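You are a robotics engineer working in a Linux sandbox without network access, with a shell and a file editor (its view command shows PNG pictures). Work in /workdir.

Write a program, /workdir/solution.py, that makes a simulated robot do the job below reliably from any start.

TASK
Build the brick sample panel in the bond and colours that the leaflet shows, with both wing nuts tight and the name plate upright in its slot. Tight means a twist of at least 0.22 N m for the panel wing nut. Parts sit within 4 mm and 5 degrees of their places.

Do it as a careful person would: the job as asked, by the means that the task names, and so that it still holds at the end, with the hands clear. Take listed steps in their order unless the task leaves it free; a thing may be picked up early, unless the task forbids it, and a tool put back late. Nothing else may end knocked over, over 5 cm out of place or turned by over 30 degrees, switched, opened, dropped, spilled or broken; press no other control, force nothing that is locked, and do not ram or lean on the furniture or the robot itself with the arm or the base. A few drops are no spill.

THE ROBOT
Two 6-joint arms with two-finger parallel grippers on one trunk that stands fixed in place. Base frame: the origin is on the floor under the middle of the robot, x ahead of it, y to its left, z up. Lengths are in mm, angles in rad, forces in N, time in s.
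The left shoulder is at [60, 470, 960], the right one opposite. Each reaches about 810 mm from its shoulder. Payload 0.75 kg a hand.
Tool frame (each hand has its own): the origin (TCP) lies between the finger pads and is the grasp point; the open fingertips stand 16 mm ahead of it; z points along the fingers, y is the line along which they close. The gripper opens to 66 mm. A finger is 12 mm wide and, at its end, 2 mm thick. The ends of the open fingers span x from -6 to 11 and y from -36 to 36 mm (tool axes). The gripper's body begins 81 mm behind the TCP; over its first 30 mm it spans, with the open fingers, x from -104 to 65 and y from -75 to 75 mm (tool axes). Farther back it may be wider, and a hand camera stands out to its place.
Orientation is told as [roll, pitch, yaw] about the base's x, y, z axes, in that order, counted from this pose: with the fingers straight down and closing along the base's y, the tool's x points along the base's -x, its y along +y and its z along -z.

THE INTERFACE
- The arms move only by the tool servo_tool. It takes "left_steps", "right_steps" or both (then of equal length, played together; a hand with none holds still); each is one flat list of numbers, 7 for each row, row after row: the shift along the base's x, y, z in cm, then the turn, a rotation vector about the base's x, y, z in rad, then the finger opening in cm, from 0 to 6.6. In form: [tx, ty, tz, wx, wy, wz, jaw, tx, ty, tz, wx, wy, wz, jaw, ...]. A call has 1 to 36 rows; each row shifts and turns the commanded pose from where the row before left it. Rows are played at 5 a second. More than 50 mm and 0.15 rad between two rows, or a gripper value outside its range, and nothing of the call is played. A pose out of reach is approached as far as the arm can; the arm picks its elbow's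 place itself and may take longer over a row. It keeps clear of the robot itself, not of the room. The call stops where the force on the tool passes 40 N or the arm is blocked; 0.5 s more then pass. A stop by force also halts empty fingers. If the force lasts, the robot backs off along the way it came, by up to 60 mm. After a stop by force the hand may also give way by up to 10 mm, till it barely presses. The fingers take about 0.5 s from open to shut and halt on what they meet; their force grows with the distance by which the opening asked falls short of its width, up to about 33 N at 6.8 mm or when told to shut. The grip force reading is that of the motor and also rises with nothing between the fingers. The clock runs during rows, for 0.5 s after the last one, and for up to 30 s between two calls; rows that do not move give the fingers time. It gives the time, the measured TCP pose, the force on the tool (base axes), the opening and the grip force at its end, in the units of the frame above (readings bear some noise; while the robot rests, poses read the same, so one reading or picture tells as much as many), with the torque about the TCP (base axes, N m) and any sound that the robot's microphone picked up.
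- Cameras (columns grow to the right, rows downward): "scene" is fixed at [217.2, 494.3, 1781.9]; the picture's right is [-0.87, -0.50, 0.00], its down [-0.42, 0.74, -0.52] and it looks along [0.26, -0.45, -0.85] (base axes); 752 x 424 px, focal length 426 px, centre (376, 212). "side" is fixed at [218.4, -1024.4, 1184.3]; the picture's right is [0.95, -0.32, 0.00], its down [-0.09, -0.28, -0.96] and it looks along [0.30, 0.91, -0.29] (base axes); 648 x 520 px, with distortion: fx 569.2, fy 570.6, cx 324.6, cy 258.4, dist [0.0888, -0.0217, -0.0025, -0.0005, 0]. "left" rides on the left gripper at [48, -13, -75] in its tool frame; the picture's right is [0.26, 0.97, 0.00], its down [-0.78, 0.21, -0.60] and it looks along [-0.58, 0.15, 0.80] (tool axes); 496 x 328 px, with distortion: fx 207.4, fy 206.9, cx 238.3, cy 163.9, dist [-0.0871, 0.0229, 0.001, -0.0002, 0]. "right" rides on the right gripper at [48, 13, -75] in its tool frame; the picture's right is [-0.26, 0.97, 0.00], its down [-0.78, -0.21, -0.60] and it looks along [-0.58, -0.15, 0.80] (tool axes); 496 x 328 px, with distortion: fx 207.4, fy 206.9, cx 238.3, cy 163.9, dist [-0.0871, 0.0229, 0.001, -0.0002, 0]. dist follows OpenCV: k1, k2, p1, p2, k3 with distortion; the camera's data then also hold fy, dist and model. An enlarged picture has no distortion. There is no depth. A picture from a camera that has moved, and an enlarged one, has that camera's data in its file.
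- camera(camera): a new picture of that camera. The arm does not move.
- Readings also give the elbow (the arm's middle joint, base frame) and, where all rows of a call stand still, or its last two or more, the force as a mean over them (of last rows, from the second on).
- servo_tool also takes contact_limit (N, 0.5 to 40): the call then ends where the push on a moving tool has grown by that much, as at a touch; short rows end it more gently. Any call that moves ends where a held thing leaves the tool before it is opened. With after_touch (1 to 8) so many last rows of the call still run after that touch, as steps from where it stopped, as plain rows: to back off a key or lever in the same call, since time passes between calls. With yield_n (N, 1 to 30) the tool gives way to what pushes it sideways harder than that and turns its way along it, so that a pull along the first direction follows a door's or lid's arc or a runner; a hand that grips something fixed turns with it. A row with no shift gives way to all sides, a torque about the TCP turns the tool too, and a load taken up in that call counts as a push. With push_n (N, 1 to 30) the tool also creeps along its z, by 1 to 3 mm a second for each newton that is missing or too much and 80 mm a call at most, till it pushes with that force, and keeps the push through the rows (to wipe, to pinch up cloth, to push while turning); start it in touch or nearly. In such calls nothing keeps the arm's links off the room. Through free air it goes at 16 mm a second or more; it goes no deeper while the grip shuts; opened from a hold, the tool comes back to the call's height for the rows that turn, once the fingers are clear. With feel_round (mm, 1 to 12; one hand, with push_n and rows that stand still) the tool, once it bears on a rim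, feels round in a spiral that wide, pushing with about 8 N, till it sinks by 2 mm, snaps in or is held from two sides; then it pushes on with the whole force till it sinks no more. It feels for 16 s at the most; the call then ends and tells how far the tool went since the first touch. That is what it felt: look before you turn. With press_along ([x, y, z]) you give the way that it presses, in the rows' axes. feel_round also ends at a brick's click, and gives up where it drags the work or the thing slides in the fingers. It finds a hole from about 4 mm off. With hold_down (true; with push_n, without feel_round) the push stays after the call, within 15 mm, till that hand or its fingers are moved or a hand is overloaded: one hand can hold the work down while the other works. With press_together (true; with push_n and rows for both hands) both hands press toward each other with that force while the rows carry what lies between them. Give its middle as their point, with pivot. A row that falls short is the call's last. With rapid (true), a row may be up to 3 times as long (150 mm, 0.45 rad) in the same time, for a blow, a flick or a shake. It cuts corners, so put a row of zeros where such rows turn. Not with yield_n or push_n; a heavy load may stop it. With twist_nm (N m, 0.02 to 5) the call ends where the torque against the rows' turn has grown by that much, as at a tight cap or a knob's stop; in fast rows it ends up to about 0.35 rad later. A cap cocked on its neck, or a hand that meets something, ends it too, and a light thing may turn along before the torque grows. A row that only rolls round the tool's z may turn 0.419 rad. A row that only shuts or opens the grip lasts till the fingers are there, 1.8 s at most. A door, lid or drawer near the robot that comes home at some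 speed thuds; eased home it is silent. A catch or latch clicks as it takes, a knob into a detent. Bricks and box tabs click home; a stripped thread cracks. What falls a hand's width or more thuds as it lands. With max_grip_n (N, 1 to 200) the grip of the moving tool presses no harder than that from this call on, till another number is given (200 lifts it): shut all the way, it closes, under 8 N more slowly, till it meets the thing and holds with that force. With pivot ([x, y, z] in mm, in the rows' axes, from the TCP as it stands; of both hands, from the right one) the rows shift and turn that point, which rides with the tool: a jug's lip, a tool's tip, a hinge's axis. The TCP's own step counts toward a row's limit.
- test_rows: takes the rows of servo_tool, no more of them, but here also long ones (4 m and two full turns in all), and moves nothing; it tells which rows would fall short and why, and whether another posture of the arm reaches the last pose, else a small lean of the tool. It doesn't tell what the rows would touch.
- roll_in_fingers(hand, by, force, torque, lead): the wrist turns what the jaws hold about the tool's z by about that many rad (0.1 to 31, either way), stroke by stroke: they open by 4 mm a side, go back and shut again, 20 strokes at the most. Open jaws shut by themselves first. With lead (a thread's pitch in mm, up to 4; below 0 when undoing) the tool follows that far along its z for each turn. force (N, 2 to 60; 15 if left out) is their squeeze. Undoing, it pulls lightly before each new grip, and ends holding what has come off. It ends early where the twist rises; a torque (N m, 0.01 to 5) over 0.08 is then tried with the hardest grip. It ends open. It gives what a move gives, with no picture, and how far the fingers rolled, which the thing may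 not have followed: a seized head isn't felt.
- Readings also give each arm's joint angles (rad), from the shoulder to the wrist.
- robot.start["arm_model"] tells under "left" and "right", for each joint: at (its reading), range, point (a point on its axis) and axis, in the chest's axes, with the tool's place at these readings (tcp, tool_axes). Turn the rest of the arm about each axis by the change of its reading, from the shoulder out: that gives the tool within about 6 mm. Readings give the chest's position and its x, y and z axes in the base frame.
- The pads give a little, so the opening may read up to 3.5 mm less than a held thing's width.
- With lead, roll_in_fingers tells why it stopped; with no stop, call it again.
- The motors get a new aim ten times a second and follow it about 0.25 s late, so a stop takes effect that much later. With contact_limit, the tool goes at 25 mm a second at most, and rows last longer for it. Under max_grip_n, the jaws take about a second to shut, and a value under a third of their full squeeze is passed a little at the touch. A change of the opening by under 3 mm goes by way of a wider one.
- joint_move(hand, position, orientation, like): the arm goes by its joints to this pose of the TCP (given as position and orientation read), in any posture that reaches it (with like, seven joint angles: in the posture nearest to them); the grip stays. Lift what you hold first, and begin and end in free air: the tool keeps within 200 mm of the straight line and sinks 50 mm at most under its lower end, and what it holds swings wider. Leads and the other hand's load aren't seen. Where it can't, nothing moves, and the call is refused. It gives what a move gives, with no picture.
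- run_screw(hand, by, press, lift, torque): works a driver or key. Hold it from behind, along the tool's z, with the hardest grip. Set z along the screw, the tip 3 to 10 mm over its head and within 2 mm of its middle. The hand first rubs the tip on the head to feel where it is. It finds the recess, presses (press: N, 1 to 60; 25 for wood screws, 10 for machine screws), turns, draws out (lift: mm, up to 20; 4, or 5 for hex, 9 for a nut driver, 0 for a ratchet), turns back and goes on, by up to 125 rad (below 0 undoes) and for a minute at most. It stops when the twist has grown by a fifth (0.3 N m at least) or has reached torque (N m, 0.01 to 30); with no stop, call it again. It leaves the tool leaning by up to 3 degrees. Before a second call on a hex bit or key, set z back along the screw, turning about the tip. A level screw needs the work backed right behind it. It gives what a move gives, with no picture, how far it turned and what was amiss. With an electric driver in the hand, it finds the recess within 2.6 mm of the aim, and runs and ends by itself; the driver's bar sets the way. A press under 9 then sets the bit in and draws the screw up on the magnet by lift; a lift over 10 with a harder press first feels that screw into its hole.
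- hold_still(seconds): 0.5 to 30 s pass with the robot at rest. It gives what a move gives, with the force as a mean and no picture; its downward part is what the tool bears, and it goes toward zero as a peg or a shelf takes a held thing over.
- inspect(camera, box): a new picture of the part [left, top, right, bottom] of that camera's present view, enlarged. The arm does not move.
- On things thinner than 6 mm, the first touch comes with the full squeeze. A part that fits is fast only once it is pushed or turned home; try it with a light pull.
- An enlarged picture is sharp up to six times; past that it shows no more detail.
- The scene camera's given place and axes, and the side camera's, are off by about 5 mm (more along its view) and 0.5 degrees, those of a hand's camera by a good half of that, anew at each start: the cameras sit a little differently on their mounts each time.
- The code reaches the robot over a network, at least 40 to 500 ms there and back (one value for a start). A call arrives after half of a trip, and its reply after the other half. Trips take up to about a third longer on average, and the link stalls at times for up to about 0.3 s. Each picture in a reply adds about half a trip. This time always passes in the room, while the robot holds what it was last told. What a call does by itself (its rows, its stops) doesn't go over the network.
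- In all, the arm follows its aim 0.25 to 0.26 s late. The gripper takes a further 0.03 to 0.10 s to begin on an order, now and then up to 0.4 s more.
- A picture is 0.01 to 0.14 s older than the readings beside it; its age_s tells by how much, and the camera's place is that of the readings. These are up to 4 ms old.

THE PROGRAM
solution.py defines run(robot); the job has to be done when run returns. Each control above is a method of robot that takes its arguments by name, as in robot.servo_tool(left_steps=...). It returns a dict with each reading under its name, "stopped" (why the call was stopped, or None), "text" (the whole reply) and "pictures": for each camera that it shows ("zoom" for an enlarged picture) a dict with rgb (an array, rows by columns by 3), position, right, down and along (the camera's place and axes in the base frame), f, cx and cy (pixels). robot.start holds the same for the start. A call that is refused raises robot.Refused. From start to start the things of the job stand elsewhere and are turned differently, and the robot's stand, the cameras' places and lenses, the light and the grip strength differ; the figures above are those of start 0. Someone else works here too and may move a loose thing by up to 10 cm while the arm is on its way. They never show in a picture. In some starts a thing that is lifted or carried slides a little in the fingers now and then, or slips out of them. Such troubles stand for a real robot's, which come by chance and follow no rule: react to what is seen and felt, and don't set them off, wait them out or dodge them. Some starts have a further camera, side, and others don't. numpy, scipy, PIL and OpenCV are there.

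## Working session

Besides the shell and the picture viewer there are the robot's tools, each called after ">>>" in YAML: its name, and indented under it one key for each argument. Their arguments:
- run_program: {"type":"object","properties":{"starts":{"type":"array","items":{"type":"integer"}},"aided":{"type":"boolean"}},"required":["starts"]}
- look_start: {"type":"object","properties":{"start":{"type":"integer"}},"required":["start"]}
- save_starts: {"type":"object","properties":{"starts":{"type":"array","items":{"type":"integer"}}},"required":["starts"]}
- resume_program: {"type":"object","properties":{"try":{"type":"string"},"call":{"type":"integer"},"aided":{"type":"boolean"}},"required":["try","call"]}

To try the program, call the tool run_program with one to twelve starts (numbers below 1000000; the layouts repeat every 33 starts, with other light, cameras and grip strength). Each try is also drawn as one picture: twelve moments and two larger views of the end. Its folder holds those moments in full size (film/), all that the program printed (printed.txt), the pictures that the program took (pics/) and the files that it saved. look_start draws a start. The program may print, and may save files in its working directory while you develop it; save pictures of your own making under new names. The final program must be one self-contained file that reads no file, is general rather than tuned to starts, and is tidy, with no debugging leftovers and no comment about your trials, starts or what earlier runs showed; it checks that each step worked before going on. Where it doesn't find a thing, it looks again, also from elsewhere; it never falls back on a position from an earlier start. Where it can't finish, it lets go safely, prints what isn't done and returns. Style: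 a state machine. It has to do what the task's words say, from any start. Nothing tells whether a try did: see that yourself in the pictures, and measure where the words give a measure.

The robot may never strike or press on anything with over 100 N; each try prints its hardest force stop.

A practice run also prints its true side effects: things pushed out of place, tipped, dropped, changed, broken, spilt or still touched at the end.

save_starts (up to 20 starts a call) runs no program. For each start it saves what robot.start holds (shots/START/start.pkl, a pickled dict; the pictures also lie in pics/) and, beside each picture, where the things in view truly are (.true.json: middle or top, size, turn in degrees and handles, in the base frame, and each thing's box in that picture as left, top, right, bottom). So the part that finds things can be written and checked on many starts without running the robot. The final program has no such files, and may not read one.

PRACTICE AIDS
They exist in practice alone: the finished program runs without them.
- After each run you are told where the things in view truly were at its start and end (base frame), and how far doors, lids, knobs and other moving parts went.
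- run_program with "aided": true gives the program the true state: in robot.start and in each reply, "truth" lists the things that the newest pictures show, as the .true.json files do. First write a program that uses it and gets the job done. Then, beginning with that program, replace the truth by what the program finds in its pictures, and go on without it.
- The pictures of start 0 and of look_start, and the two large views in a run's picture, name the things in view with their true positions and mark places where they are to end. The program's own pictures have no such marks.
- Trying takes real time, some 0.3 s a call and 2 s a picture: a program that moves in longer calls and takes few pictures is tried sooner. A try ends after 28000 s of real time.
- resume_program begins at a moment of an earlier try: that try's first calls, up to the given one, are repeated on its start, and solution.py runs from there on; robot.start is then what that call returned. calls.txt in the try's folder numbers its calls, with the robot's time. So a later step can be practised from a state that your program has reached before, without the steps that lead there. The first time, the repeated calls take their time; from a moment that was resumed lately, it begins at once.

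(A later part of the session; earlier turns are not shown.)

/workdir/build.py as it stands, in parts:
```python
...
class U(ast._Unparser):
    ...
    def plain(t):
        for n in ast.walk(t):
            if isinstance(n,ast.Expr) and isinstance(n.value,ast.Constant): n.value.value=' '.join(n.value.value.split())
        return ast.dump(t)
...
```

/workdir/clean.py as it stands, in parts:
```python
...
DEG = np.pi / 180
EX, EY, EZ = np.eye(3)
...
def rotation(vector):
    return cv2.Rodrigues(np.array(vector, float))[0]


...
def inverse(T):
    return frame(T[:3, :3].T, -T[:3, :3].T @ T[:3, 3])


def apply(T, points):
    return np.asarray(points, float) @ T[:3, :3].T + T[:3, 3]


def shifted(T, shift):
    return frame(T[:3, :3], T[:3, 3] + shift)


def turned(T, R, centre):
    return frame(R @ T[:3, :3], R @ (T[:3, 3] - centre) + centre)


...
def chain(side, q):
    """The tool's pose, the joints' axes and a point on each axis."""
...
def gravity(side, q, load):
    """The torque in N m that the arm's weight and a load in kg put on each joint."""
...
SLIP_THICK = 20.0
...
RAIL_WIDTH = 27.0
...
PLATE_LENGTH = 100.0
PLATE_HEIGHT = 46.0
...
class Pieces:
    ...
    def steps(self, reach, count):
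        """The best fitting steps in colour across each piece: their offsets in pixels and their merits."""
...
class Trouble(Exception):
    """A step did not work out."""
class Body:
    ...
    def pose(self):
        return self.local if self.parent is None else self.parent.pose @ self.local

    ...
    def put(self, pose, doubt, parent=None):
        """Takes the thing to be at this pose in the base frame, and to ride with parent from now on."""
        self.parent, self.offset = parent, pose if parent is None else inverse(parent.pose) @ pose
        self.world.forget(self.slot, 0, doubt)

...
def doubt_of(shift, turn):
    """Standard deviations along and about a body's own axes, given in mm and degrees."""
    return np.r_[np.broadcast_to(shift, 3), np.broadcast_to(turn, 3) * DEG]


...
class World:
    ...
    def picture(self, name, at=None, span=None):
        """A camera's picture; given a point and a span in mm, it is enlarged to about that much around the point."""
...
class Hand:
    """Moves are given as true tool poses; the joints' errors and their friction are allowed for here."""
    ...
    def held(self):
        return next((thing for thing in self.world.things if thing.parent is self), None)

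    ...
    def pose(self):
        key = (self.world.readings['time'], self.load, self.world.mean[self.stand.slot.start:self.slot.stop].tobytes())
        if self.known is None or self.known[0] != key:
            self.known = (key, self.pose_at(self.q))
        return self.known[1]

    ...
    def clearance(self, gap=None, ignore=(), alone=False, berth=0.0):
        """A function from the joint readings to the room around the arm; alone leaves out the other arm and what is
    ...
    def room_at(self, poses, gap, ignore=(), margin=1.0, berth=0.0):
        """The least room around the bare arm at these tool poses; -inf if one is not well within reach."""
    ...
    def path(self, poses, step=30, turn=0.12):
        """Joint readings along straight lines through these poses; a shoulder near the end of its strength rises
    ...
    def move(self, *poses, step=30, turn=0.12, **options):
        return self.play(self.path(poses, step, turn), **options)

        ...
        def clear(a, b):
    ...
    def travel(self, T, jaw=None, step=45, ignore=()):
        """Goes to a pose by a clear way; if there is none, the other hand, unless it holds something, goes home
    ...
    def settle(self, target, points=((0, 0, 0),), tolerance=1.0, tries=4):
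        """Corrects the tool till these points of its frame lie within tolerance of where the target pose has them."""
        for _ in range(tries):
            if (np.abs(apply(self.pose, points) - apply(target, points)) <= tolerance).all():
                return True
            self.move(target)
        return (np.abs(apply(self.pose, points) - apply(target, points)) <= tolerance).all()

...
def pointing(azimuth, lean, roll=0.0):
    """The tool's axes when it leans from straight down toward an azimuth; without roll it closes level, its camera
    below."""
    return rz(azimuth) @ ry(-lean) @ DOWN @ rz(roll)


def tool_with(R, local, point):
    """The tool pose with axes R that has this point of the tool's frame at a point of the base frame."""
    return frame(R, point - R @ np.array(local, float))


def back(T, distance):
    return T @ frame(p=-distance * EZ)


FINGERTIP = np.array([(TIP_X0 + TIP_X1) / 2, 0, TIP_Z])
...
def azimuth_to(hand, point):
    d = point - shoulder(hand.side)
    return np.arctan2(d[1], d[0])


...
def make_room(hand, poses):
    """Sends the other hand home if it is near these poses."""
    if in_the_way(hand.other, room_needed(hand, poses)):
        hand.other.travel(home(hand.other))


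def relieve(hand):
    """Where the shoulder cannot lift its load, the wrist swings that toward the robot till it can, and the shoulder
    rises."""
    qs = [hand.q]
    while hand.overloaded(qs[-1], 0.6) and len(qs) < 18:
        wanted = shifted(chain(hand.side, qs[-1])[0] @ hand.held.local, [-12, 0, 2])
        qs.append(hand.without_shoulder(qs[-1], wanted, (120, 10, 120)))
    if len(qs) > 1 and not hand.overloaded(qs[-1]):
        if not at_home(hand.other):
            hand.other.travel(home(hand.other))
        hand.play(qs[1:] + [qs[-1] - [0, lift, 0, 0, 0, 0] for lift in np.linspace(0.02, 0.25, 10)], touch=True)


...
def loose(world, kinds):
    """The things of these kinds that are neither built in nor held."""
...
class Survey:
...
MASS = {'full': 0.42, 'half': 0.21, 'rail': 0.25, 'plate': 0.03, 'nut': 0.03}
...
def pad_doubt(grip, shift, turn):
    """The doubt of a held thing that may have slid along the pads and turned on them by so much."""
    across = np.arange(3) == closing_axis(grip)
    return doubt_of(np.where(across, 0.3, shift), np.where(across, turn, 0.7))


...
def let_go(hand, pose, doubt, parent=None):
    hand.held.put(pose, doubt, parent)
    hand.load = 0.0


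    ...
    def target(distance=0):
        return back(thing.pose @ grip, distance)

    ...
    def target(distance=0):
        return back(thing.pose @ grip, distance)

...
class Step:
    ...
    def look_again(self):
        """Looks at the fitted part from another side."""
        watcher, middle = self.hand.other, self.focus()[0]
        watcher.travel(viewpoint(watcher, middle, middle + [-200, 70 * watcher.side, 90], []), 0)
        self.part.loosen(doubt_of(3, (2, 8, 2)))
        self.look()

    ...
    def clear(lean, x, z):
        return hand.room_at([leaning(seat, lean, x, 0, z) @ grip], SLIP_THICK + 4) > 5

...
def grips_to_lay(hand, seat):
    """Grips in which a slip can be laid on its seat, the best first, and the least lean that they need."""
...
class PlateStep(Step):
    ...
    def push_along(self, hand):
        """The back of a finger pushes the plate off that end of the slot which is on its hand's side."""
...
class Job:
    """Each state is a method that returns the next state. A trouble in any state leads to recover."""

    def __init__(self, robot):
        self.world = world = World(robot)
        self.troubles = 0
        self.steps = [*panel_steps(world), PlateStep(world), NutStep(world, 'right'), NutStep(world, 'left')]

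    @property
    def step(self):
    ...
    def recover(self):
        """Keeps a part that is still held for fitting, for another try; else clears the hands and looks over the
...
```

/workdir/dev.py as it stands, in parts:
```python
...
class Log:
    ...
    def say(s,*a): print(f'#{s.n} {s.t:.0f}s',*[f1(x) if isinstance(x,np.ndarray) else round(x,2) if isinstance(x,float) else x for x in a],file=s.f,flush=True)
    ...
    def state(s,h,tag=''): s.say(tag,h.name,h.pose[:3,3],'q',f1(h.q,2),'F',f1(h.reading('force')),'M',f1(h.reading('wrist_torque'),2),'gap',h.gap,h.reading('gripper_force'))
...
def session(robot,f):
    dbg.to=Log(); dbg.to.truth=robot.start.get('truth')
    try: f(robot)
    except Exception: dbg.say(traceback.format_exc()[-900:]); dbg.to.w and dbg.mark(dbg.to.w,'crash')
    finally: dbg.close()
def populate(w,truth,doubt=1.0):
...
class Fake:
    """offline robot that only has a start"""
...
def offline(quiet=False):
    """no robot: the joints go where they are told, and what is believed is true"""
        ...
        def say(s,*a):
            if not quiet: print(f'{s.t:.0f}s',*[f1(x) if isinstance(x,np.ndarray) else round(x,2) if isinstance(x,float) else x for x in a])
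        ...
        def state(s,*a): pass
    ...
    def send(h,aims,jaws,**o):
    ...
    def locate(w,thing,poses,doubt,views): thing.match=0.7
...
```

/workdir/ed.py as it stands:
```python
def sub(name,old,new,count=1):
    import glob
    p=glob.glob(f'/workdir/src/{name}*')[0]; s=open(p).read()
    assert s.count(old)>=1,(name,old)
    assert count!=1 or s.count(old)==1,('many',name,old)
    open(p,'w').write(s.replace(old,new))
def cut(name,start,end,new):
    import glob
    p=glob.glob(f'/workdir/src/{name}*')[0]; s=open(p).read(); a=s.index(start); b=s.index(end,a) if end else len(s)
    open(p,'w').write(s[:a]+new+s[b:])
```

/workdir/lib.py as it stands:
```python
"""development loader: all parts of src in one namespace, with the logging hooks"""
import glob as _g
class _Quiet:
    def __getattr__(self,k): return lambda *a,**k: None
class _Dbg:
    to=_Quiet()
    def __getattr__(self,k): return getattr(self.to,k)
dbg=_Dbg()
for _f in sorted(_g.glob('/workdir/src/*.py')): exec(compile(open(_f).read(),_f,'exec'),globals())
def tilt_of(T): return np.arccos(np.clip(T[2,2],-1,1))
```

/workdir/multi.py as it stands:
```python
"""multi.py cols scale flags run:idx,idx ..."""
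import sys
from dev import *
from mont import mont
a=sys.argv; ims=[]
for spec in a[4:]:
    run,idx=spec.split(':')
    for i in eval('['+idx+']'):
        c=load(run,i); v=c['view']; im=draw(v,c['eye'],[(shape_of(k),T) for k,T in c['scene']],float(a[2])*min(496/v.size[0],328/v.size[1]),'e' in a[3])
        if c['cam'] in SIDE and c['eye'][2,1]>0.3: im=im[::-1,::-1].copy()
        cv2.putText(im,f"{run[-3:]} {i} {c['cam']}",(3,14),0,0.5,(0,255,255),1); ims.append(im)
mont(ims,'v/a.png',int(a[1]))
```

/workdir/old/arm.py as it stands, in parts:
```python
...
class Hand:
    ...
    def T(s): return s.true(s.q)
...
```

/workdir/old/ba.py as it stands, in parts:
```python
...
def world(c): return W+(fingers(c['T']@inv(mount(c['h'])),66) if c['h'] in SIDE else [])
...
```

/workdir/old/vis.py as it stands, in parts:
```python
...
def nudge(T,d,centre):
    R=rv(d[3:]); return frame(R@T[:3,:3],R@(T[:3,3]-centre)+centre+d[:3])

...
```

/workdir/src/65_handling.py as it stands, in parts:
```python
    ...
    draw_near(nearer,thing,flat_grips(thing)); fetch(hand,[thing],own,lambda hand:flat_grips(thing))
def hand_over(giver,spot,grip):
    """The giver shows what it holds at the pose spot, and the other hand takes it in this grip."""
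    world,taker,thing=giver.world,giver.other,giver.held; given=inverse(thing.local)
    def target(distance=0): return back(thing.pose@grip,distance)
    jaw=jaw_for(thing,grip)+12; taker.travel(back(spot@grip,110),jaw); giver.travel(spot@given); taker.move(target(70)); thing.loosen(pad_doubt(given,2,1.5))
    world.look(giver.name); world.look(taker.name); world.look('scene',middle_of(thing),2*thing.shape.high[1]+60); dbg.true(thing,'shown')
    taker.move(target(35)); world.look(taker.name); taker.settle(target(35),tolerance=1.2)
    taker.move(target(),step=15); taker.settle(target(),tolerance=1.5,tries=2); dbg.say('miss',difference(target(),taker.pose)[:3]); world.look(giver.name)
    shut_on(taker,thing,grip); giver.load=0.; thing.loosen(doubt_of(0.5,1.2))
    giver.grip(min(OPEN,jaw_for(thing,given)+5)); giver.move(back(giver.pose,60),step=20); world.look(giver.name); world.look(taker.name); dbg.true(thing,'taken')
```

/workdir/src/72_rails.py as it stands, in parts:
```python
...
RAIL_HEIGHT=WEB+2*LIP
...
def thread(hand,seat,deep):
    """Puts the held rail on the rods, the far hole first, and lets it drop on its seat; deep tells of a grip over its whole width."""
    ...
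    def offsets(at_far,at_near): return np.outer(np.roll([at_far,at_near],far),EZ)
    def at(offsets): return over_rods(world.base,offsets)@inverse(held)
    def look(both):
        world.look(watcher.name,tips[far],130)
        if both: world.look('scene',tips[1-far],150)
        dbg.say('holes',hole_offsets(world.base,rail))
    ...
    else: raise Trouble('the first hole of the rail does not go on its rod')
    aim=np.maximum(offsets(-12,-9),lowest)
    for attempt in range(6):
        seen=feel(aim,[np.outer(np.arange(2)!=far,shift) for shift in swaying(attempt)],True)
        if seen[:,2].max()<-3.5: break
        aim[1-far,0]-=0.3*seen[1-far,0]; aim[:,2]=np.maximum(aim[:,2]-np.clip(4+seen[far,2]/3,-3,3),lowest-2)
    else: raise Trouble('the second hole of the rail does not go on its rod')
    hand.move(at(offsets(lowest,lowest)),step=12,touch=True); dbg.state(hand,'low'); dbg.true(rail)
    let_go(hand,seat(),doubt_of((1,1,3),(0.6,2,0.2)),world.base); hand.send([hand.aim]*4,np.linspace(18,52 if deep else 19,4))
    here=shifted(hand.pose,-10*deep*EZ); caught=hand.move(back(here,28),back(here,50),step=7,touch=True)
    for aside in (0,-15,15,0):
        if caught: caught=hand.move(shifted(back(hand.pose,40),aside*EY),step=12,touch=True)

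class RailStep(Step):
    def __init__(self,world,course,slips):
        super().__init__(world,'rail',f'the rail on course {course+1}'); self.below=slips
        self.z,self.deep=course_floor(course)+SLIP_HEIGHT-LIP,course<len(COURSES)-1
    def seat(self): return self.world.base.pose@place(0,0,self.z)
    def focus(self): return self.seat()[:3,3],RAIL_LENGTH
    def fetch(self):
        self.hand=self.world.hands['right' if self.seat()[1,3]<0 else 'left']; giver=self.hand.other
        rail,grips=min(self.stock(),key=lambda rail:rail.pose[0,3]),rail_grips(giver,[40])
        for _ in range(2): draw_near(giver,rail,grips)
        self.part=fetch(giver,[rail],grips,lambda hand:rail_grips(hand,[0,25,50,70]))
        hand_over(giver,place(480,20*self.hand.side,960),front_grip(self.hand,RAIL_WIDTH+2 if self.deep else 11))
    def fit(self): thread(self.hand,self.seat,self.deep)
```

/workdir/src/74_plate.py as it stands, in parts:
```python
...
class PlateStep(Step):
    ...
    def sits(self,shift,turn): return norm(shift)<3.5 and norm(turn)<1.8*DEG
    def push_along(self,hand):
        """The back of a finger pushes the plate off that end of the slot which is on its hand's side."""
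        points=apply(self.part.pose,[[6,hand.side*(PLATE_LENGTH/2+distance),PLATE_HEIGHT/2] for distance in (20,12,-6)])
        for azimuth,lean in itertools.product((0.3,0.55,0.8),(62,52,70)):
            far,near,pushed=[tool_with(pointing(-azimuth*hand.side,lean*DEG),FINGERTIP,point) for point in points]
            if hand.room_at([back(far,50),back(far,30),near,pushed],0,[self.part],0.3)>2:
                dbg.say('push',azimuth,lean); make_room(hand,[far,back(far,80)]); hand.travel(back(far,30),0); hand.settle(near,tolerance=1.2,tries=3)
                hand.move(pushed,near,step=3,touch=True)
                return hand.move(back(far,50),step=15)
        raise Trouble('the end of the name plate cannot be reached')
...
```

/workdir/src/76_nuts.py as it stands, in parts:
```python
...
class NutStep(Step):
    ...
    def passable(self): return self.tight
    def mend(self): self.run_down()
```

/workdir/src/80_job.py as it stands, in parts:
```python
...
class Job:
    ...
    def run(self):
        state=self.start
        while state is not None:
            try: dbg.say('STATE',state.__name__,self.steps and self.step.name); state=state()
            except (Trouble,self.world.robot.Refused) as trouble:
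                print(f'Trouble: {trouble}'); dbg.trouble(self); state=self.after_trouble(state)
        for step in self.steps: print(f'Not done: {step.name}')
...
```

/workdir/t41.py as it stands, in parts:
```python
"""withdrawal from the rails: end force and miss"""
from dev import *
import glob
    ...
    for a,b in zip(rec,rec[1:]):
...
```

```bash
cd /workdir; python3 multi.py 2 1.6 - 065_start145:130,132,133,134; diff /tmp/src_058/72_rails.py src/72_rails.py; python3 t41.py | tail -14; sed -n 84,142p src/40_world.py
```

```text
10,25d9
< def draw_near(giver,rail,grips):
<     """Draws a rail over the table, by a fingertip in its channel, till the giver can pick it up in one of the grips."""
<     world=giver.world; planes=world.obstacles([rail,world.table])
<     def moved(distance): return rail.pose@place(-distance,0,0)
<     def at(x,z): return tool_with(pointing(0.7*azimuth_to(hand,rail.pose[:3,3]),lean),[TIP_X1,0,TIP_Z],apply(rail.pose,[x,0,LIP+WEB+z]))
<     free=itertools.takewhile(lambda distance:is_free(planes,rail,moved(distance),5),range(30,171,15))
<     distance=next((distance for distance in free if rated_grips(giver,rail,moved(distance-20),grips)),None)
<     if distance is None: return
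<     for hand,lean in itertools.product((giver,giver.other),np.arange(25,51,5)*DEG):
<         if hand.room_at([at(3,40),at(3,3),at(-9-distance,3),at(-distance,40)],0,[rail],berth=BERTH)>3: break
<     else: return
<     make_room(hand,[at(3,40),at(-distance,40)]); hand.travel(at(3,40),0); confirm(hand,rail); hand.settle(at(3,12),tolerance=1.5,tries=2); dbg.say('pick','DRAW',hand.name,distance,lean/DEG)
<     hand.move(at(3,-3),at(-9-distance,-3),at(-6-distance,0),step=12,touch=True); dbg.state(hand,'drawn'); hand.move(at(-distance,40),step=15)
<     poses=[moved(part) for part in np.arange(distance,-4,-5)]; rail.put(poses[0],lying(2,1))
<     views={hand.name:world.picture(hand.name),'scene':world.picture('scene',middle_of(rail),RAIL_LENGTH)}
<     world.locate(rail,poses,lying(3,2),views); dbg.true(rail,'drawn')
73c57,59
<     here=shifted(hand.pose,-10*deep*EZ); hand.move(back(here,28),back(here,50),step=7,touch=True)
---
>     here=shifted(hand.pose,-10*deep*EZ); caught=hand.move(back(here,28),back(here,50),step=7,touch=True)
>     for aside in (0,-15,15,0):
>         if caught: caught=hand.move(shifted(back(hand.pose,40),aside*EY),step=12,touch=True)
84,85c70
<         for _ in range(2):
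<             if not rated_grips(giver,rail,rail.pose,grips): draw_near(giver,rail,grips)
---
>         for _ in range(2): draw_near(giver,rail,grips)
   z918 went [-48 -18 -10] miss [-1 0 -0] F[5 5 -4]
   z980 went [-47 -17 -8] miss [-0 0 2] F[6 4 -2]
   z1015 went [-47 -17 -1] miss [-0 0 0] F[5 5 -2]
065_start145
   z856 went [-47 -16 -11] miss [-0 0 1] F[3 5 -3]
   z919 went [-46 -16 -11] miss [1 0 -1] F[4 6 -3]
   z981 went [-47 -17 -10] miss [-1 0 -0] F[4 4 -4]
065_start149
   
065_start150
   z855 went [-47 -16 -10] miss [-0 0 1] F[4 6 -5]
   z921 went [-48 -16 -12] miss [-0 1 -1] F[5 5 -4]
   z988 went [-48 -14 -11] miss [-0 2 -0] F[4 6 -3]
   z1019 went [-48 -18 -2] miss [-0 -1 -2] F[5 5 -2]
        for corner in itertools.product(*(range(a,b,size-4) for a,b,size in zip(low,high,tile))):
            corner=np.clip(np.array(corner)-2,0,lens.size-tile)
            part=View(self.call('inspect',camera='scene',box=[int(v) for v in np.r_[corner,corner+tile]])['pictures']['zoom'])
            scale=whole.f/part.f; warp=np.column_stack([np.diag(scale),whole.centre-scale*part.centre])
            cv2.warpAffine(part.rgb,warp,whole.size.tolist(),whole.rgb,cv2.INTER_LINEAR,cv2.BORDER_TRANSPARENT)
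        return whole
    def look(self,name,at=None,span=None):
        view=self.picture(name,at,span); self.learn(name,view); return view
    def align(self,camera,view,wanted,cov):
        """Fits the errors, which have this covariance about the filter's mean, to a picture; the filter stays as it is."""
        bodies,start,root=self.bodies(),self.mean,np.linalg.cholesky(cov+1e-13*np.eye(len(cov))); x=np.zeros(len(start))
        for widths in (None,[2,1.5,1.2,1,0.8],[1.2,0.9,0.7,0.7]):
            pieces=Pieces(view,camera.pose,self.scene(),wanted)
            if len(pieces)<6:
                self.mean=start
                return Fit(0.,0.,start,cov,{})
            response,J,eye=pieces.response(),np.zeros((len(pieces),len(x))),camera.jacobian()
            for i in set(pieces.owner): J[pieces.owner==i]=response[pieces.owner==i]@((bodies[i].jacobian()-eye)@root)
            if widths is None:
                spread=np.percentile(norm(J),90); at,merit=pieces.steps(int(np.clip(2.5*spread+3,6,50)),8)
                main=np.linalg.svd(J,full_matrices=False)[2][:18]
                step=fit(J@main.T,at,merit,pieces.weight,np.zeros(len(main)),[2.5,2.5,2,2,1.6,1.3,1],20 if spread>2.5 else 4)[0]@main
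            else:
                at,merit=pieces.steps(6,3); step,information=fit(J,at,merit,pieces.weight,-x,widths)
            x=x+step; self.mean=start+root@x
        match=matches(at,merit,J@step); cov=root@np.linalg.solve(information,root.T); mean,self.mean=self.mean,start
        own={i:pieces.owner==i for i in set(pieces.owner) if (pieces.owner==i).sum()>=6}; dbg.fitted(len(pieces),norm(x))
        return Fit(np.average(match,weights=pieces.weight),pieces.weight.sum(),mean,(cov+cov.T)/2,{bodies[i]:np.average(match[mask],weights=pieces.weight[mask]) for i,mask in own.items()})
    def learn(self,name,view,only=None,least_quality=0.25):
        """Corrects the filter by a picture and notes in each thing's match how well it lies on the picture's edges.
        If the picture fits clearly better with renewed doubt about the camera and its arm, the filter had been too sure."""
        camera=self.cameras[name]; dbg.learning(self)
        for hand in self.hands.values(): hand.drift()
        for thing in self.things:
            if thing.slot is not None: thing.loosen(doubt_of(0.05,0.01))
        wanted=[i for i,body in enumerate(self.bodies()) if (body in only if only else not body.kind.startswith('finger') or body.parent.free())]
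        best=self.align(camera,view,wanted,self.cov)
        if not only and best.weight and best.quality<0.6:
            other=self.align(camera,view,wanted,self.cov+np.diag(np.square(0.3*self.first_doubts*camera.jacobian().any(0))))
            if other.quality>best.quality+0.02+3/best.weight: dbg.say('REOPENED',name,best.quality,other.quality); best=other
        if best.quality>=least_quality: self.mean,self.cov=best.mean,best.cov
        for thing in self.things: thing.match=best.matches.get(thing) if best.quality>=least_quality else None
        dbg.learnt(self,name,view,best.quality)
        return best.quality
    def locate(self,thing,poses,doubt,views):
        """Takes a thing to be near that pose which the pictures, given by their cameras' names, bear out best; the first is its own."""
        number,scene,scores=self.things.index(thing),self.scene(),[]
        for pose in poses:
            scene[number]=thing.shape,pose
            scores.append(sum(agreement(view,self.cameras[name].pose,scene,number,doubt)[0] for name,view in views.items()))
        if max(scores)>scores[0]+1.5: thing.put(poses[np.argmax(scores)],doubt,thing.parent); dbg.say('RELOCATED',np.argmax(scores),np.array(scores))
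        else: thing.loosen(doubt)
        seen=[]
        for name,view in views.items(): self.learn(name,view); seen.append(thing.match or 0)
        thing.match=max(seen); dbg.say('located',thing.kind,np.array(seen)*10)
    def obstacles(self,ignore,berth=0.):
        """The planes of the solids of all things but these; the parts that are built in count as larger by the berth."""
        def planes(thing): return thing.shape.bounds@inverse(thing.pose)-[0,0,0,berth*(thing.parent is self.base and thing is not self.table)]
        return np.vstack([planes(thing) for thing in self.things if thing not in ignore]).astype(np.float32)
```

View /workdir/v/a.png

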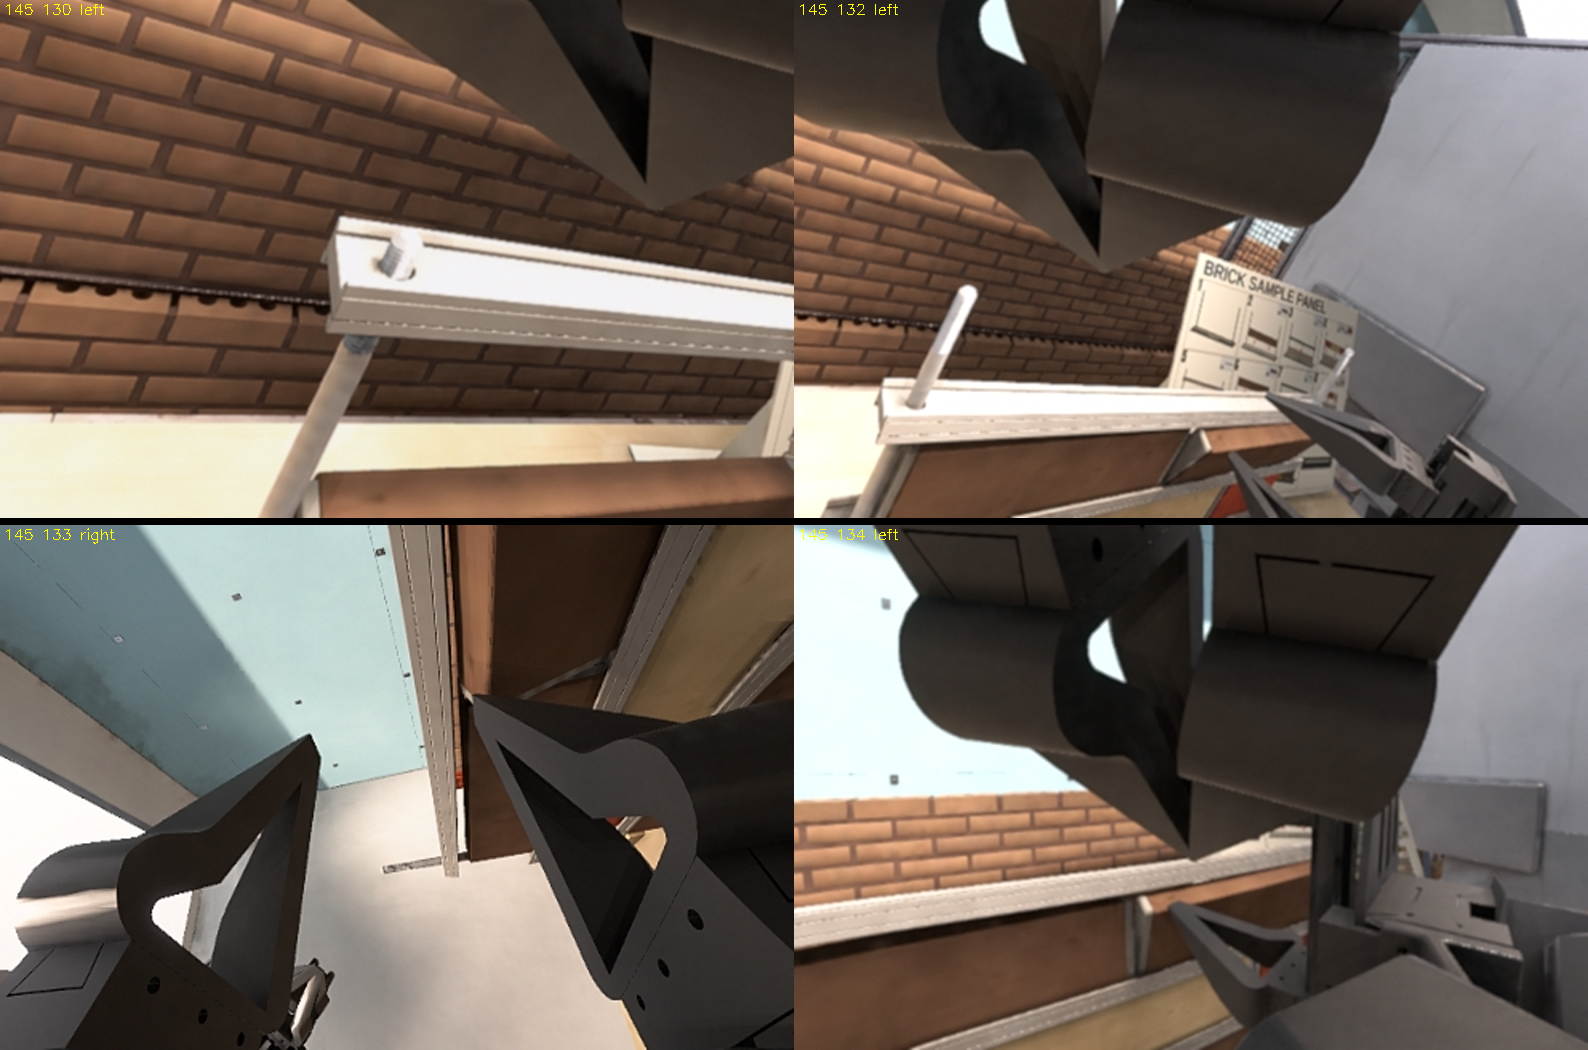

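```bash
cd /workdir; python3 - <<'E'
from dev import *
q=np.array([0.83,0.87,1.15,-2.31,0.62,0.84]); d=SAG*(gravity(-1,q,0.25)-gravity(-1,q,0))
print('sag',chain(-1,q+d)[0][:3,3]-chain(-1,q)[0][:3,3])
E
grep -h " rail est" runs/06[45]*/log.txt runs/05[68]*/log.txt | grep "s  rail" | sed 's/.*est \[[^ ]* [^ ]* \([0-9.]*\)\].*true \[[^ ]* [^ ]* \([0-9]*\)\].*/\1\/\2/' | tr '\n' ' '; echo
grep -n -B28 "^lib.Trouble" runs/065_start143/log.txt | cut -c1-200 | grep -v "~~\|\^^"; grep -n -B22 -A22 "^lib.Trouble" runs/065_start150/log.txt | cut -c1-200| grep -v "~~\|\^^"
```

```text
sag [ -0.49  -0.3  -11.11]
855.4/855 922.9/923 980.3/978 1015.5/1017 867.5/867 916.5/916 978.0/977 1017.9/1018 852.5/851 917.3/915 980.2/978 1014.1/1013 854.9/855 917.4/918 977.9/977 1015.8/1017 854.5/853 917.0/916 980.1/979 1016.0/1016 855.8/857 919.7/918 980.8/980 852.2/852 918.3/918 984.7/986 1015.2/1015 852.8/852 921.2/922 978.3/978 1015.0/1014 851.5/853 854.4/852 917.5/917 980.2/980 1012.5/1012 854.0/855 923.7/924 977.8/979 1016.4/1016 854.9/854 917.9/917 979.0/979 856.6/856 918.0/918 979.9/980 1014.3/1013 855.5/854 921.2/920 979.2/980 1015.2/1016 855.1/855 917.0/917 978.8/979 1017.2/1019 
265-#167 335s landed [-9.9 -8.4 -100.8 102.2 -0.0 1.5] 0 4 14.6
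266-#168 337s landed [-10.5 -9.5 -100.5 102.5 -0.6 0.8] 0 4 15.8
267-#171 342s STATE check the full buff slip 2 of course 2
268-#172 342s look 60 left q0.58 n405 x1.4 hand[-0.1 0.0 -0.5][0.0 0.1 0.0]
269-#173 342s look 61 right q0.48 n420 x1.4 hand[0.4 -0.4 -0.1][0.0 0.1 -0.1]
270-#173 342s fitted full buff est [620.7 -10.0 845.0] yaw -0.2 tilt 0.2 | true [620 -9 845] 0.0 0
271-#173 342s rel [0.3 -0.2 0.2] [0.2 -0.1 -0.1] 0.69
272-#173 342s MARK  real 536s
273-#173 342s STATE choose the half red slip 3 of course 2
274-#173 342s STATE fetch the half red slip 3 of course 2
275-#173 342s left lean inf
276-#173 342s right lean 16.0
277-#173 342s skew [-41.8 0.4 0.0 0.9] 1 -3.88
278-#173 342s pick half red left [686.2 290.6 739.7] z [0.0 -0.7 -0.7] skew 0.41
279-#175 350s look 62 left q0.60 n259 x1.7 hand[-0.4 -0.4 -1.7][0.0 -0.0 -0.2]
280-#175 350s located half red [7.1]
281-#175 350s size half red 17.3 13.98 0.62
282-#175 350s confirm 0.71 red
283-#175 350s seen half red est [687.2 290.4 768.2] yaw 15.3 tilt 0.0 | true [686 293 768] 15.0 0
284-#177 352s look 63 left q0.58 n248 x1.1 hand[0.0 0.1 0.2][0.0 -0.0 -0.0]
285-#178 354s TROUBLE nd.settle(target(),tolerance=1.5,tries=1); dbg.say('miss',difference(target(),hand.pose)[:3])
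287-  File "/workdir/src/50_hand.py", line 174, in move
288-    def move(self,*poses,step=30,turn=0.12,**options): return self.play(self.path(poses,step,turn),**options)
290-  File "/workdir/src/50_hand.py", line 169, in path
291-    if q is None or np.abs(q-qs[-1]).max()>1.5: raise Trouble(f'the {self.name} hand cannot reach a pose')
293:lib.Trouble: the left hand cannot reach a pose
646-#556 854s confirm 0.41 buff
647-#556 854s seen plate est [642.2 329.3 768.3] yaw 0.0 tilt 0.4 | true [640 325 768] 0.0 0
648-#558 856s look 191 left q0.53 n128 x1.1 hand[-0.2 -0.1 -0.0][-0.0 0.0 -0.0]
649-#561 859s miss [-2.2 0.2 -1.2]
650-#562 860s shut left [640.2 376.7 790.0] q [-0.01 1.09 0.77 0.55 1.33 1.42] F [-2.5 0.9 2.3] M [-0.01 0.14 -0.07] gap 2.8 33.5
651-#564 864s meeting [450.0 0.0 850.0] -0.26 [0.0 0.3 -0.9]
652-#568 876s look 192 left q0.51 n178 x1.9 hand[0.5 0.2 -0.4][0.0 -0.0 0.1] plate[1.5 0.2 -1.5][-0.1 1.0 -0.5] m0.22
653-#569 876s look 193 right q0.65 n243 x1.7 hand[-0.2 0.7 0.1][0.2 0.1 -0.0] plate[-0.3 -0.1 -0.0][-0.3 0.4 0.5] m0.76
654-#570 876s look 194 scene q0.43 n67 x1.7 plate[0.1 0.0 -0.8][0.4 -0.0 0.1] m0.05
655-#570 876s shown plate est [446.8 -3.4 870.7] yaw 0.1 tilt 13.7 | true [451 6 845] 8.0 30
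656-#572 878s look 195 right q0.52 n229 x1.7 hand[0.1 -0.1 0.0][-0.0 -0.0 0.0] plate[0.3 0.1 0.1][0.0 0.2 0.0] m0.24
657-#574 881s miss [-0.8 -0.0 -0.2]
658-#575 881s look 196 left q0.49 n184 x1.1 hand[-0.3 -0.3 -0.1][-0.0 0.0 -0.0] plate[-0.1 -0.3 -0.4][-0.0 -0.0 -0.1] m0.22
659-#576 883s shut right [442.0 -39.0 892.6] q [0.83 0.58 1.35 0.04 0.82 2.29] F [-3.3 -4.2 0.3] M [-0.02 0.04 0.02] gap 0.1 25.4
660-#576 883s TROUBLE g',way[0][:3,3],way[0][0,2],way[1][:3,2]); hand_over(giver,*way)
662-  File "/workdir/src/65_handling.py", line 216, in hand_over
663-    shut_on(taker,thing,grip); giver.load=0.; thing.loosen(doubt_of(0.5,1.2))
665-  File "/workdir/src/65_handling.py", line 34, in shut_on
666-    if not 0.85*width-2<hand.gap<(width+20*np.sin(skew))/np.cos(skew)+2.5: raise Trouble(f'the {thing.kind} is not between the fingers')
668:lib.Trouble: the plate is not between the fingers
669-
670-#576 883s STATE recover the name plate
671-#579 887s REOPENED left 0.31 0.46
672-#579 887s look 197 left q0.46 n48 x2.5 hand[-1.2 0.2 -0.8][0.1 0.1 -0.2] plate[-1.2 0.3 -1.5][1.2 -0.5 1.1] m0.38
673-#580 887s look 198 scene q0.34 n166 x1.5 plate[1.0 4.1 1.4][0.6 0.3 0.2] m0.09
674-#580 887s to put plate est [404.5 2.5 791.7] yaw 1.7 tilt 1.1 | true [403 0 773] 2.0 13
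675-#585 893s REOPENED left 0.47 0.54
676-#585 893s look 199 left q0.54 n105 x1.9 hand[2.2 1.8 -0.0][0.2 -0.4 0.2]
677-#585 893s put plate est [405.2 -3.5 763.0] yaw -0.2 tilt 0.0 | true [402 -11 763] -1.0 0
678-#585 893s STATE survey the name plate
679-#591 904s look 200 scene q0.51 n1146 x2.6
680-#591 904s missing {} []
681-#591 904s STATE choose the name plate
682-#591 904s STATE fetch the name plate
683-#591 904s pick plate left [404.9 -4.2 740.0] z [0.0 -0.5 -0.9] skew 0.0
684-#593 912s look 201 left q0.49 n91 x0.3 hand[0.3 0.2 -0.1][0.0 -0.1 0.0]
685-#593 912s located plate [2.8]
686-#593 912s confirm 0.28 yellow
687-#593 912s seen plate est [404.6 -4.2 763.0] yaw -0.1 tilt 0.0 | true [402 -11 763] -1.0 0
688-#595 913s look 202 left q0.50 n64 x0.8 hand[0.3 -0.2 0.9][-0.1 0.0 0.0]
689-#596 915s miss [-0.0 0.4 -1.2]
690-#597 916s shut left [405.3 42.0 785.2] q [0.77 0.72 1.52 0.68 0.62 1.84] F [-2.0 2.9 1.3] M [0.05 0.10 -0.08] gap 2.9 33.0
```

```bash
cd /workdir; cp -r src /tmp/src_065; python3 - <<'E'
from ed import *
sub('40',"main=np.linalg.svd(J,full_matrices=False)[2][:18]","main=np.linalg.eigh(J.T@J)[1].T[::-1][:min(18,len(J))]")
sub('80',"except (Trouble,self.world.robot.Refused) as trouble:","except Exception as trouble:")
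sub('80','A trouble in any state leads to recover.','A trouble, a refused call or an error leads to recover.')
cut('72',"    let_go(hand,seat(),doubt_of((1,1,3)","class RailStep",'''    let_go(hand,seat(),doubt_of((1,1,3),(0.6,2,0.2)),world.base)
    draw_from_under(hand,48 if deep else 19,at(offsets(lowest,lowest))[2,3]-(9 if deep else 5))
def draw_from_under(hand,jaw,height):
    """Opens the fingers and draws the lower one, which bears the rail till the end, out at a height where it cannot drag a slip along."""
    hand.send([hand.aim]*4,np.linspace(18,jaw,4)); here=shifted(hand.pose,(height-hand.pose[2,3])*EZ)
    hand.load=MASS['rail']; caught=hand.move(back(here,28),back(here,50),step=7,touch=True); hand.load=0.
    for aside in (0,-15,15,0):
        if caught: caught=hand.move(shifted(back(hand.pose,40),[0,aside,3]),step=12,touch=True)

''')
sub('72',"self.below=slips\n","self.slips=self.below=slips\n")
sub('72',"    def fit(self): thread(self.hand,self.seat,self.deep)\n",'''    def fit(self): thread(self.hand,self.seat,self.deep)
    def mend(self):
        """Pushes the slips under the rail upright, and then presses on its near lip, in case it sticks on the rods."""
        for step in self.slips:
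            nudge(step.hand,apply(step.seat(),[[-SLIP_THICK/2-distance,0,42] for distance in (34,26,1-self.mends)]),[step.part,self.part])
        nudge(self.hand,apply(self.seat(),[[3-RAIL_WIDTH/2,0,RAIL_HEIGHT+z] for z in (40,28,-self.mends)]),[self.part]+[step.part for step in self.slips])
        self.look_again()
''')
cut('74',"    def push_along(self,hand):","    def mend(self):",'''    def push_along(self,hand):
        """Pushes the plate off that end of the slot which is on this hand's side."""
        nudge(hand,apply(self.part.pose,[[6,hand.side*(PLATE_LENGTH/2+distance),PLATE_HEIGHT/2] for distance in (20,12,-6)]),[self.part])
''')
sub('60',"def relieve(hand):",'''def nudge(hand,points,touched):
    """The tip of the shut fingers comes by two points in free air, pushes on to a third and goes back."""
    toward=azimuth_to(hand,points[2])
    for azimuth,lean in itertools.product((0.4*toward,0.75*toward,toward),(62,72,52,80)):
        far,near,pushed=[tool_with(pointing(azimuth,lean*DEG),FINGERTIP,point) for point in points]
        if hand.room_at([back(far,50),back(far,30),near,pushed],0,touched,0.3)>2:
            dbg.say('nudge',hand.name,azimuth,lean); make_room(hand,[far,back(far,80)]); hand.travel(back(far,30),0); hand.world.look(hand.name)
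            hand.settle(near,tolerance=1.2,tries=3); hand.move(pushed,step=4,touch=True); dbg.state(hand,'pushed'); dbg.say('miss',apply(hand.pose,FINGERTIP)-points[2])
            return hand.move(near,back(far,50),step=12,touch=True)
    raise Trouble(f'the {touched[0].kind} cannot be reached for a push')
def relieve(hand):''')
sub('65',"    taker.move(target(35)); world.look(taker.name); taker.settle","""    taker.move(target(35)); view=world.look(taker.name)
    if (thing.match or 0)<0.3: find_turned(giver,{taker.name:view,giver.name:world.picture(giver.name)})
    taker.settle""")
sub('65',"def hand_over(giver,spot,grip):",'''def find_turned(hand,views):
    """Finds a held thing again that may have turned on the pads."""
    turns=sorted(np.arange(-48,49,6)*DEG,key=abs); pads=apply(hand.pose,FINGERTIP-6*EZ)
    poses=[turned(hand.held.pose,rotation(turn*hand.pose[:3,1]),pads) for turn in turns]
    hand.world.locate(hand.held,poses,pad_doubt(inverse(hand.held.local),3,3),views)
def hand_over(giver,spot,grip):''')
E
sed -n 52,66p src/72_rails.py; python3 build.py
cat > /tmp/t3.py <<'E'
import sys; sys.path.insert(0,'/workdir')
from dev import *
offline(True)
for n in (4,16,8):
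    r=Fake(n); r.Refused=KeyError; job=Job(r); w=job.world; populate(w,r.truth); rooms=[]
    play=Hand.play
    for s in job.steps[:14]:
        if s.kind!='rail':
            s.hand=min(w.hands.values(),key=lambda h:grips_to_lay(h,s.seat())[1]); s.part=loose(w,[s.kind])[0]; s.part.put(s.seat(),doubt_of(0.3,0.3),w.base); continue
        s.fetch(); s.fit()
        def rec(hand,qs,*a,**k):
            r=play(hand,qs,*a,**k)
            rooms.append(hand.name[0]+str(round(float(min(map(hand.clearance(None,[]),qs))))))
            return r
        Hand.play=rec; s.mends=1; rooms.clear()
        try: s.look_again(); s.mend(); print(n,s.name,*rooms)
        except Trouble as e: print(n,s.name,*rooms,traceback.format_exc()[-300:])
        Hand.play=play
E
OMP_NUM_THREADS=1 python3 /tmp/t3.py 2>&1 | tail -40 & OMP_NUM_THREADS=1 python3 /tmp/t.py 2>&1 | grep "right\|left\|Trouble"; wait
```

```text
        if seen[:,2].max()<-3.5: break
        aim[1-far,0]-=0.3*seen[1-far,0]; aim[:,2]=np.maximum(aim[:,2]-np.clip(4+seen[far,2]/3,-3,3),lowest-2)
    else: raise Trouble('the second hole of the rail does not go on its rod')
    hand.move(at(offsets(lowest,lowest)),step=12,touch=True); dbg.state(hand,'low'); dbg.true(rail)
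    let_go(hand,seat(),doubt_of((1,1,3),(0.6,2,0.2)),world.base)
    draw_from_under(hand,48 if deep else 19,at(offsets(lowest,lowest))[2,3]-(9 if deep else 5))
def draw_from_under(hand,jaw,height):
    """Opens the fingers and draws the lower one, which bears the rail till the end, out at a height where it cannot drag a slip along."""
    hand.send([hand.aim]*4,np.linspace(18,jaw,4)); here=shifted(hand.pose,(height-hand.pose[2,3])*EZ)
    hand.load=MASS['rail']; caught=hand.move(back(here,28),back(here,50),step=7,touch=True); hand.load=0.
    for aside in (0,-15,15,0):
        if caught: caught=hand.move(shifted(back(hand.pose,40),[0,aside,3]),step=12,touch=True)

class RailStep(Step):
    def __init__(self,world,course,slips):
3575 lines; too long: []
4 28.0 right ['l47.0', 'r23.6', 'r19.5', 'r17.3', 'r18.4']
4 28.0 left ['l58.3', 'l18.6', 'l8.3', 'l6.1', 'l7.2']
16 28.0 right ['l46.9', 'r26.6', 'r19.5', 'r17.3', 'r18.4']
16 28.0 left ['l60.7', 'l27.7', 'l19.5', 'l17.3', 'l18.4']
8 28.0 right ['l26.7', 'l26.2', 'r27.2', 'r19.5', 'r17.3', 'r18.4']
8 28.0 left ['l35.1', 'l34.5', 'l19.5', 'l17.3', 'l18.4']
4 the rail on course 1 l28 l42 r31 l43 l20 l-3 l5 r43 r20 r-2 r5 r33 r24 r-2 r4 l28
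4 the rail on course 2 l28 l25 l20 l-3 l5 r22 r20 r-3 r5 r51 r20 r-2 r5 r33 r24 r-2 r4 l28
4 the rail on course 3 l36 r30 l54 l20 l-3 l5 r54 r20 r-2 r5 r35 r24 r-2 r4 l25
4 the rail on course 4 l49 l46 l20 l-3 l5 r26 r20 r-3 r5 r52 r20 r-2 r5 r35 r24 r-2 r4 l26
16 the rail on course 1 l28 l42 r32 l40 l20 l-3 l5 r38 r20 r-3 r5 r33 r24 r-2 r4 l30
16 the rail on course 2 l28 l24 l20 l-3 l5 r23 r20 r-3 r5 r51 r20 r-2 r5 r32 r24 r-2 r4 l30
16 the rail on course 3 l28 r28 l51 l20 l-3 l5 r52 r20 r-3 r5 r35 r24 r-2 r4 l30
16 the rail on course 4 l40 l40 l20 l-3 l5 r27 r20 r-3 r5 r52 r20 r-2 r5 r34 r24 r-2 r4 l28
8 the rail on course 1 l28 l41 r32 l41 l20 l-3 l5 r39 r20 r-3 r5 r32 r24 r-2 r4 l26
8 the rail on course 2 l28 l24 l20 l-3 l5 r22 r20 r-3 r5 r51 r20 r-3 r5 r30 r24 r-2 r4 l26
8 the rail on course 3 l28 r27 l52 l20 l-3 l5 r51 r20 r-3 r5 r36 r24 r-2 r4 l26
8 the rail on course 4 l40 l38 l20 l-3 l5 r28 r20 r-3 r5 r51 r20 r-3 r5 r35 r24 r-2 r4 l26
```

```bash
cd /workdir; python3 - <<'E'
from ed import *
sub('72',"[self.part]+[step.part for step in self.slips])\n        self.look_again()","[self.part]+[step.part for step in self.slips])\n        self.part.put(self.seat(),doubt_of(1,(0.6,2,0.2)),self.world.base); self.look_again()")
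E
python3 build.py; cat > solution.py <<'E'
import sys; sys.path.insert(0,'/workdir')
from dev import *
def run(robot): session(robot,test)
def test(robot):
    job=Job(robot); job.steps=job.steps[:3]; plain=lib.draw_from_under
    for i in range(4):
        try: os.mkdir(f'/tmp/tok66_{i}'); break
        except OSError: pass
    print('variant',i)
    if i%2: lib.draw_from_under=lambda hand,jaw,height: plain(hand,54,height-12)
    job.run()
E
```

```text
3576 lines; too long: []
```

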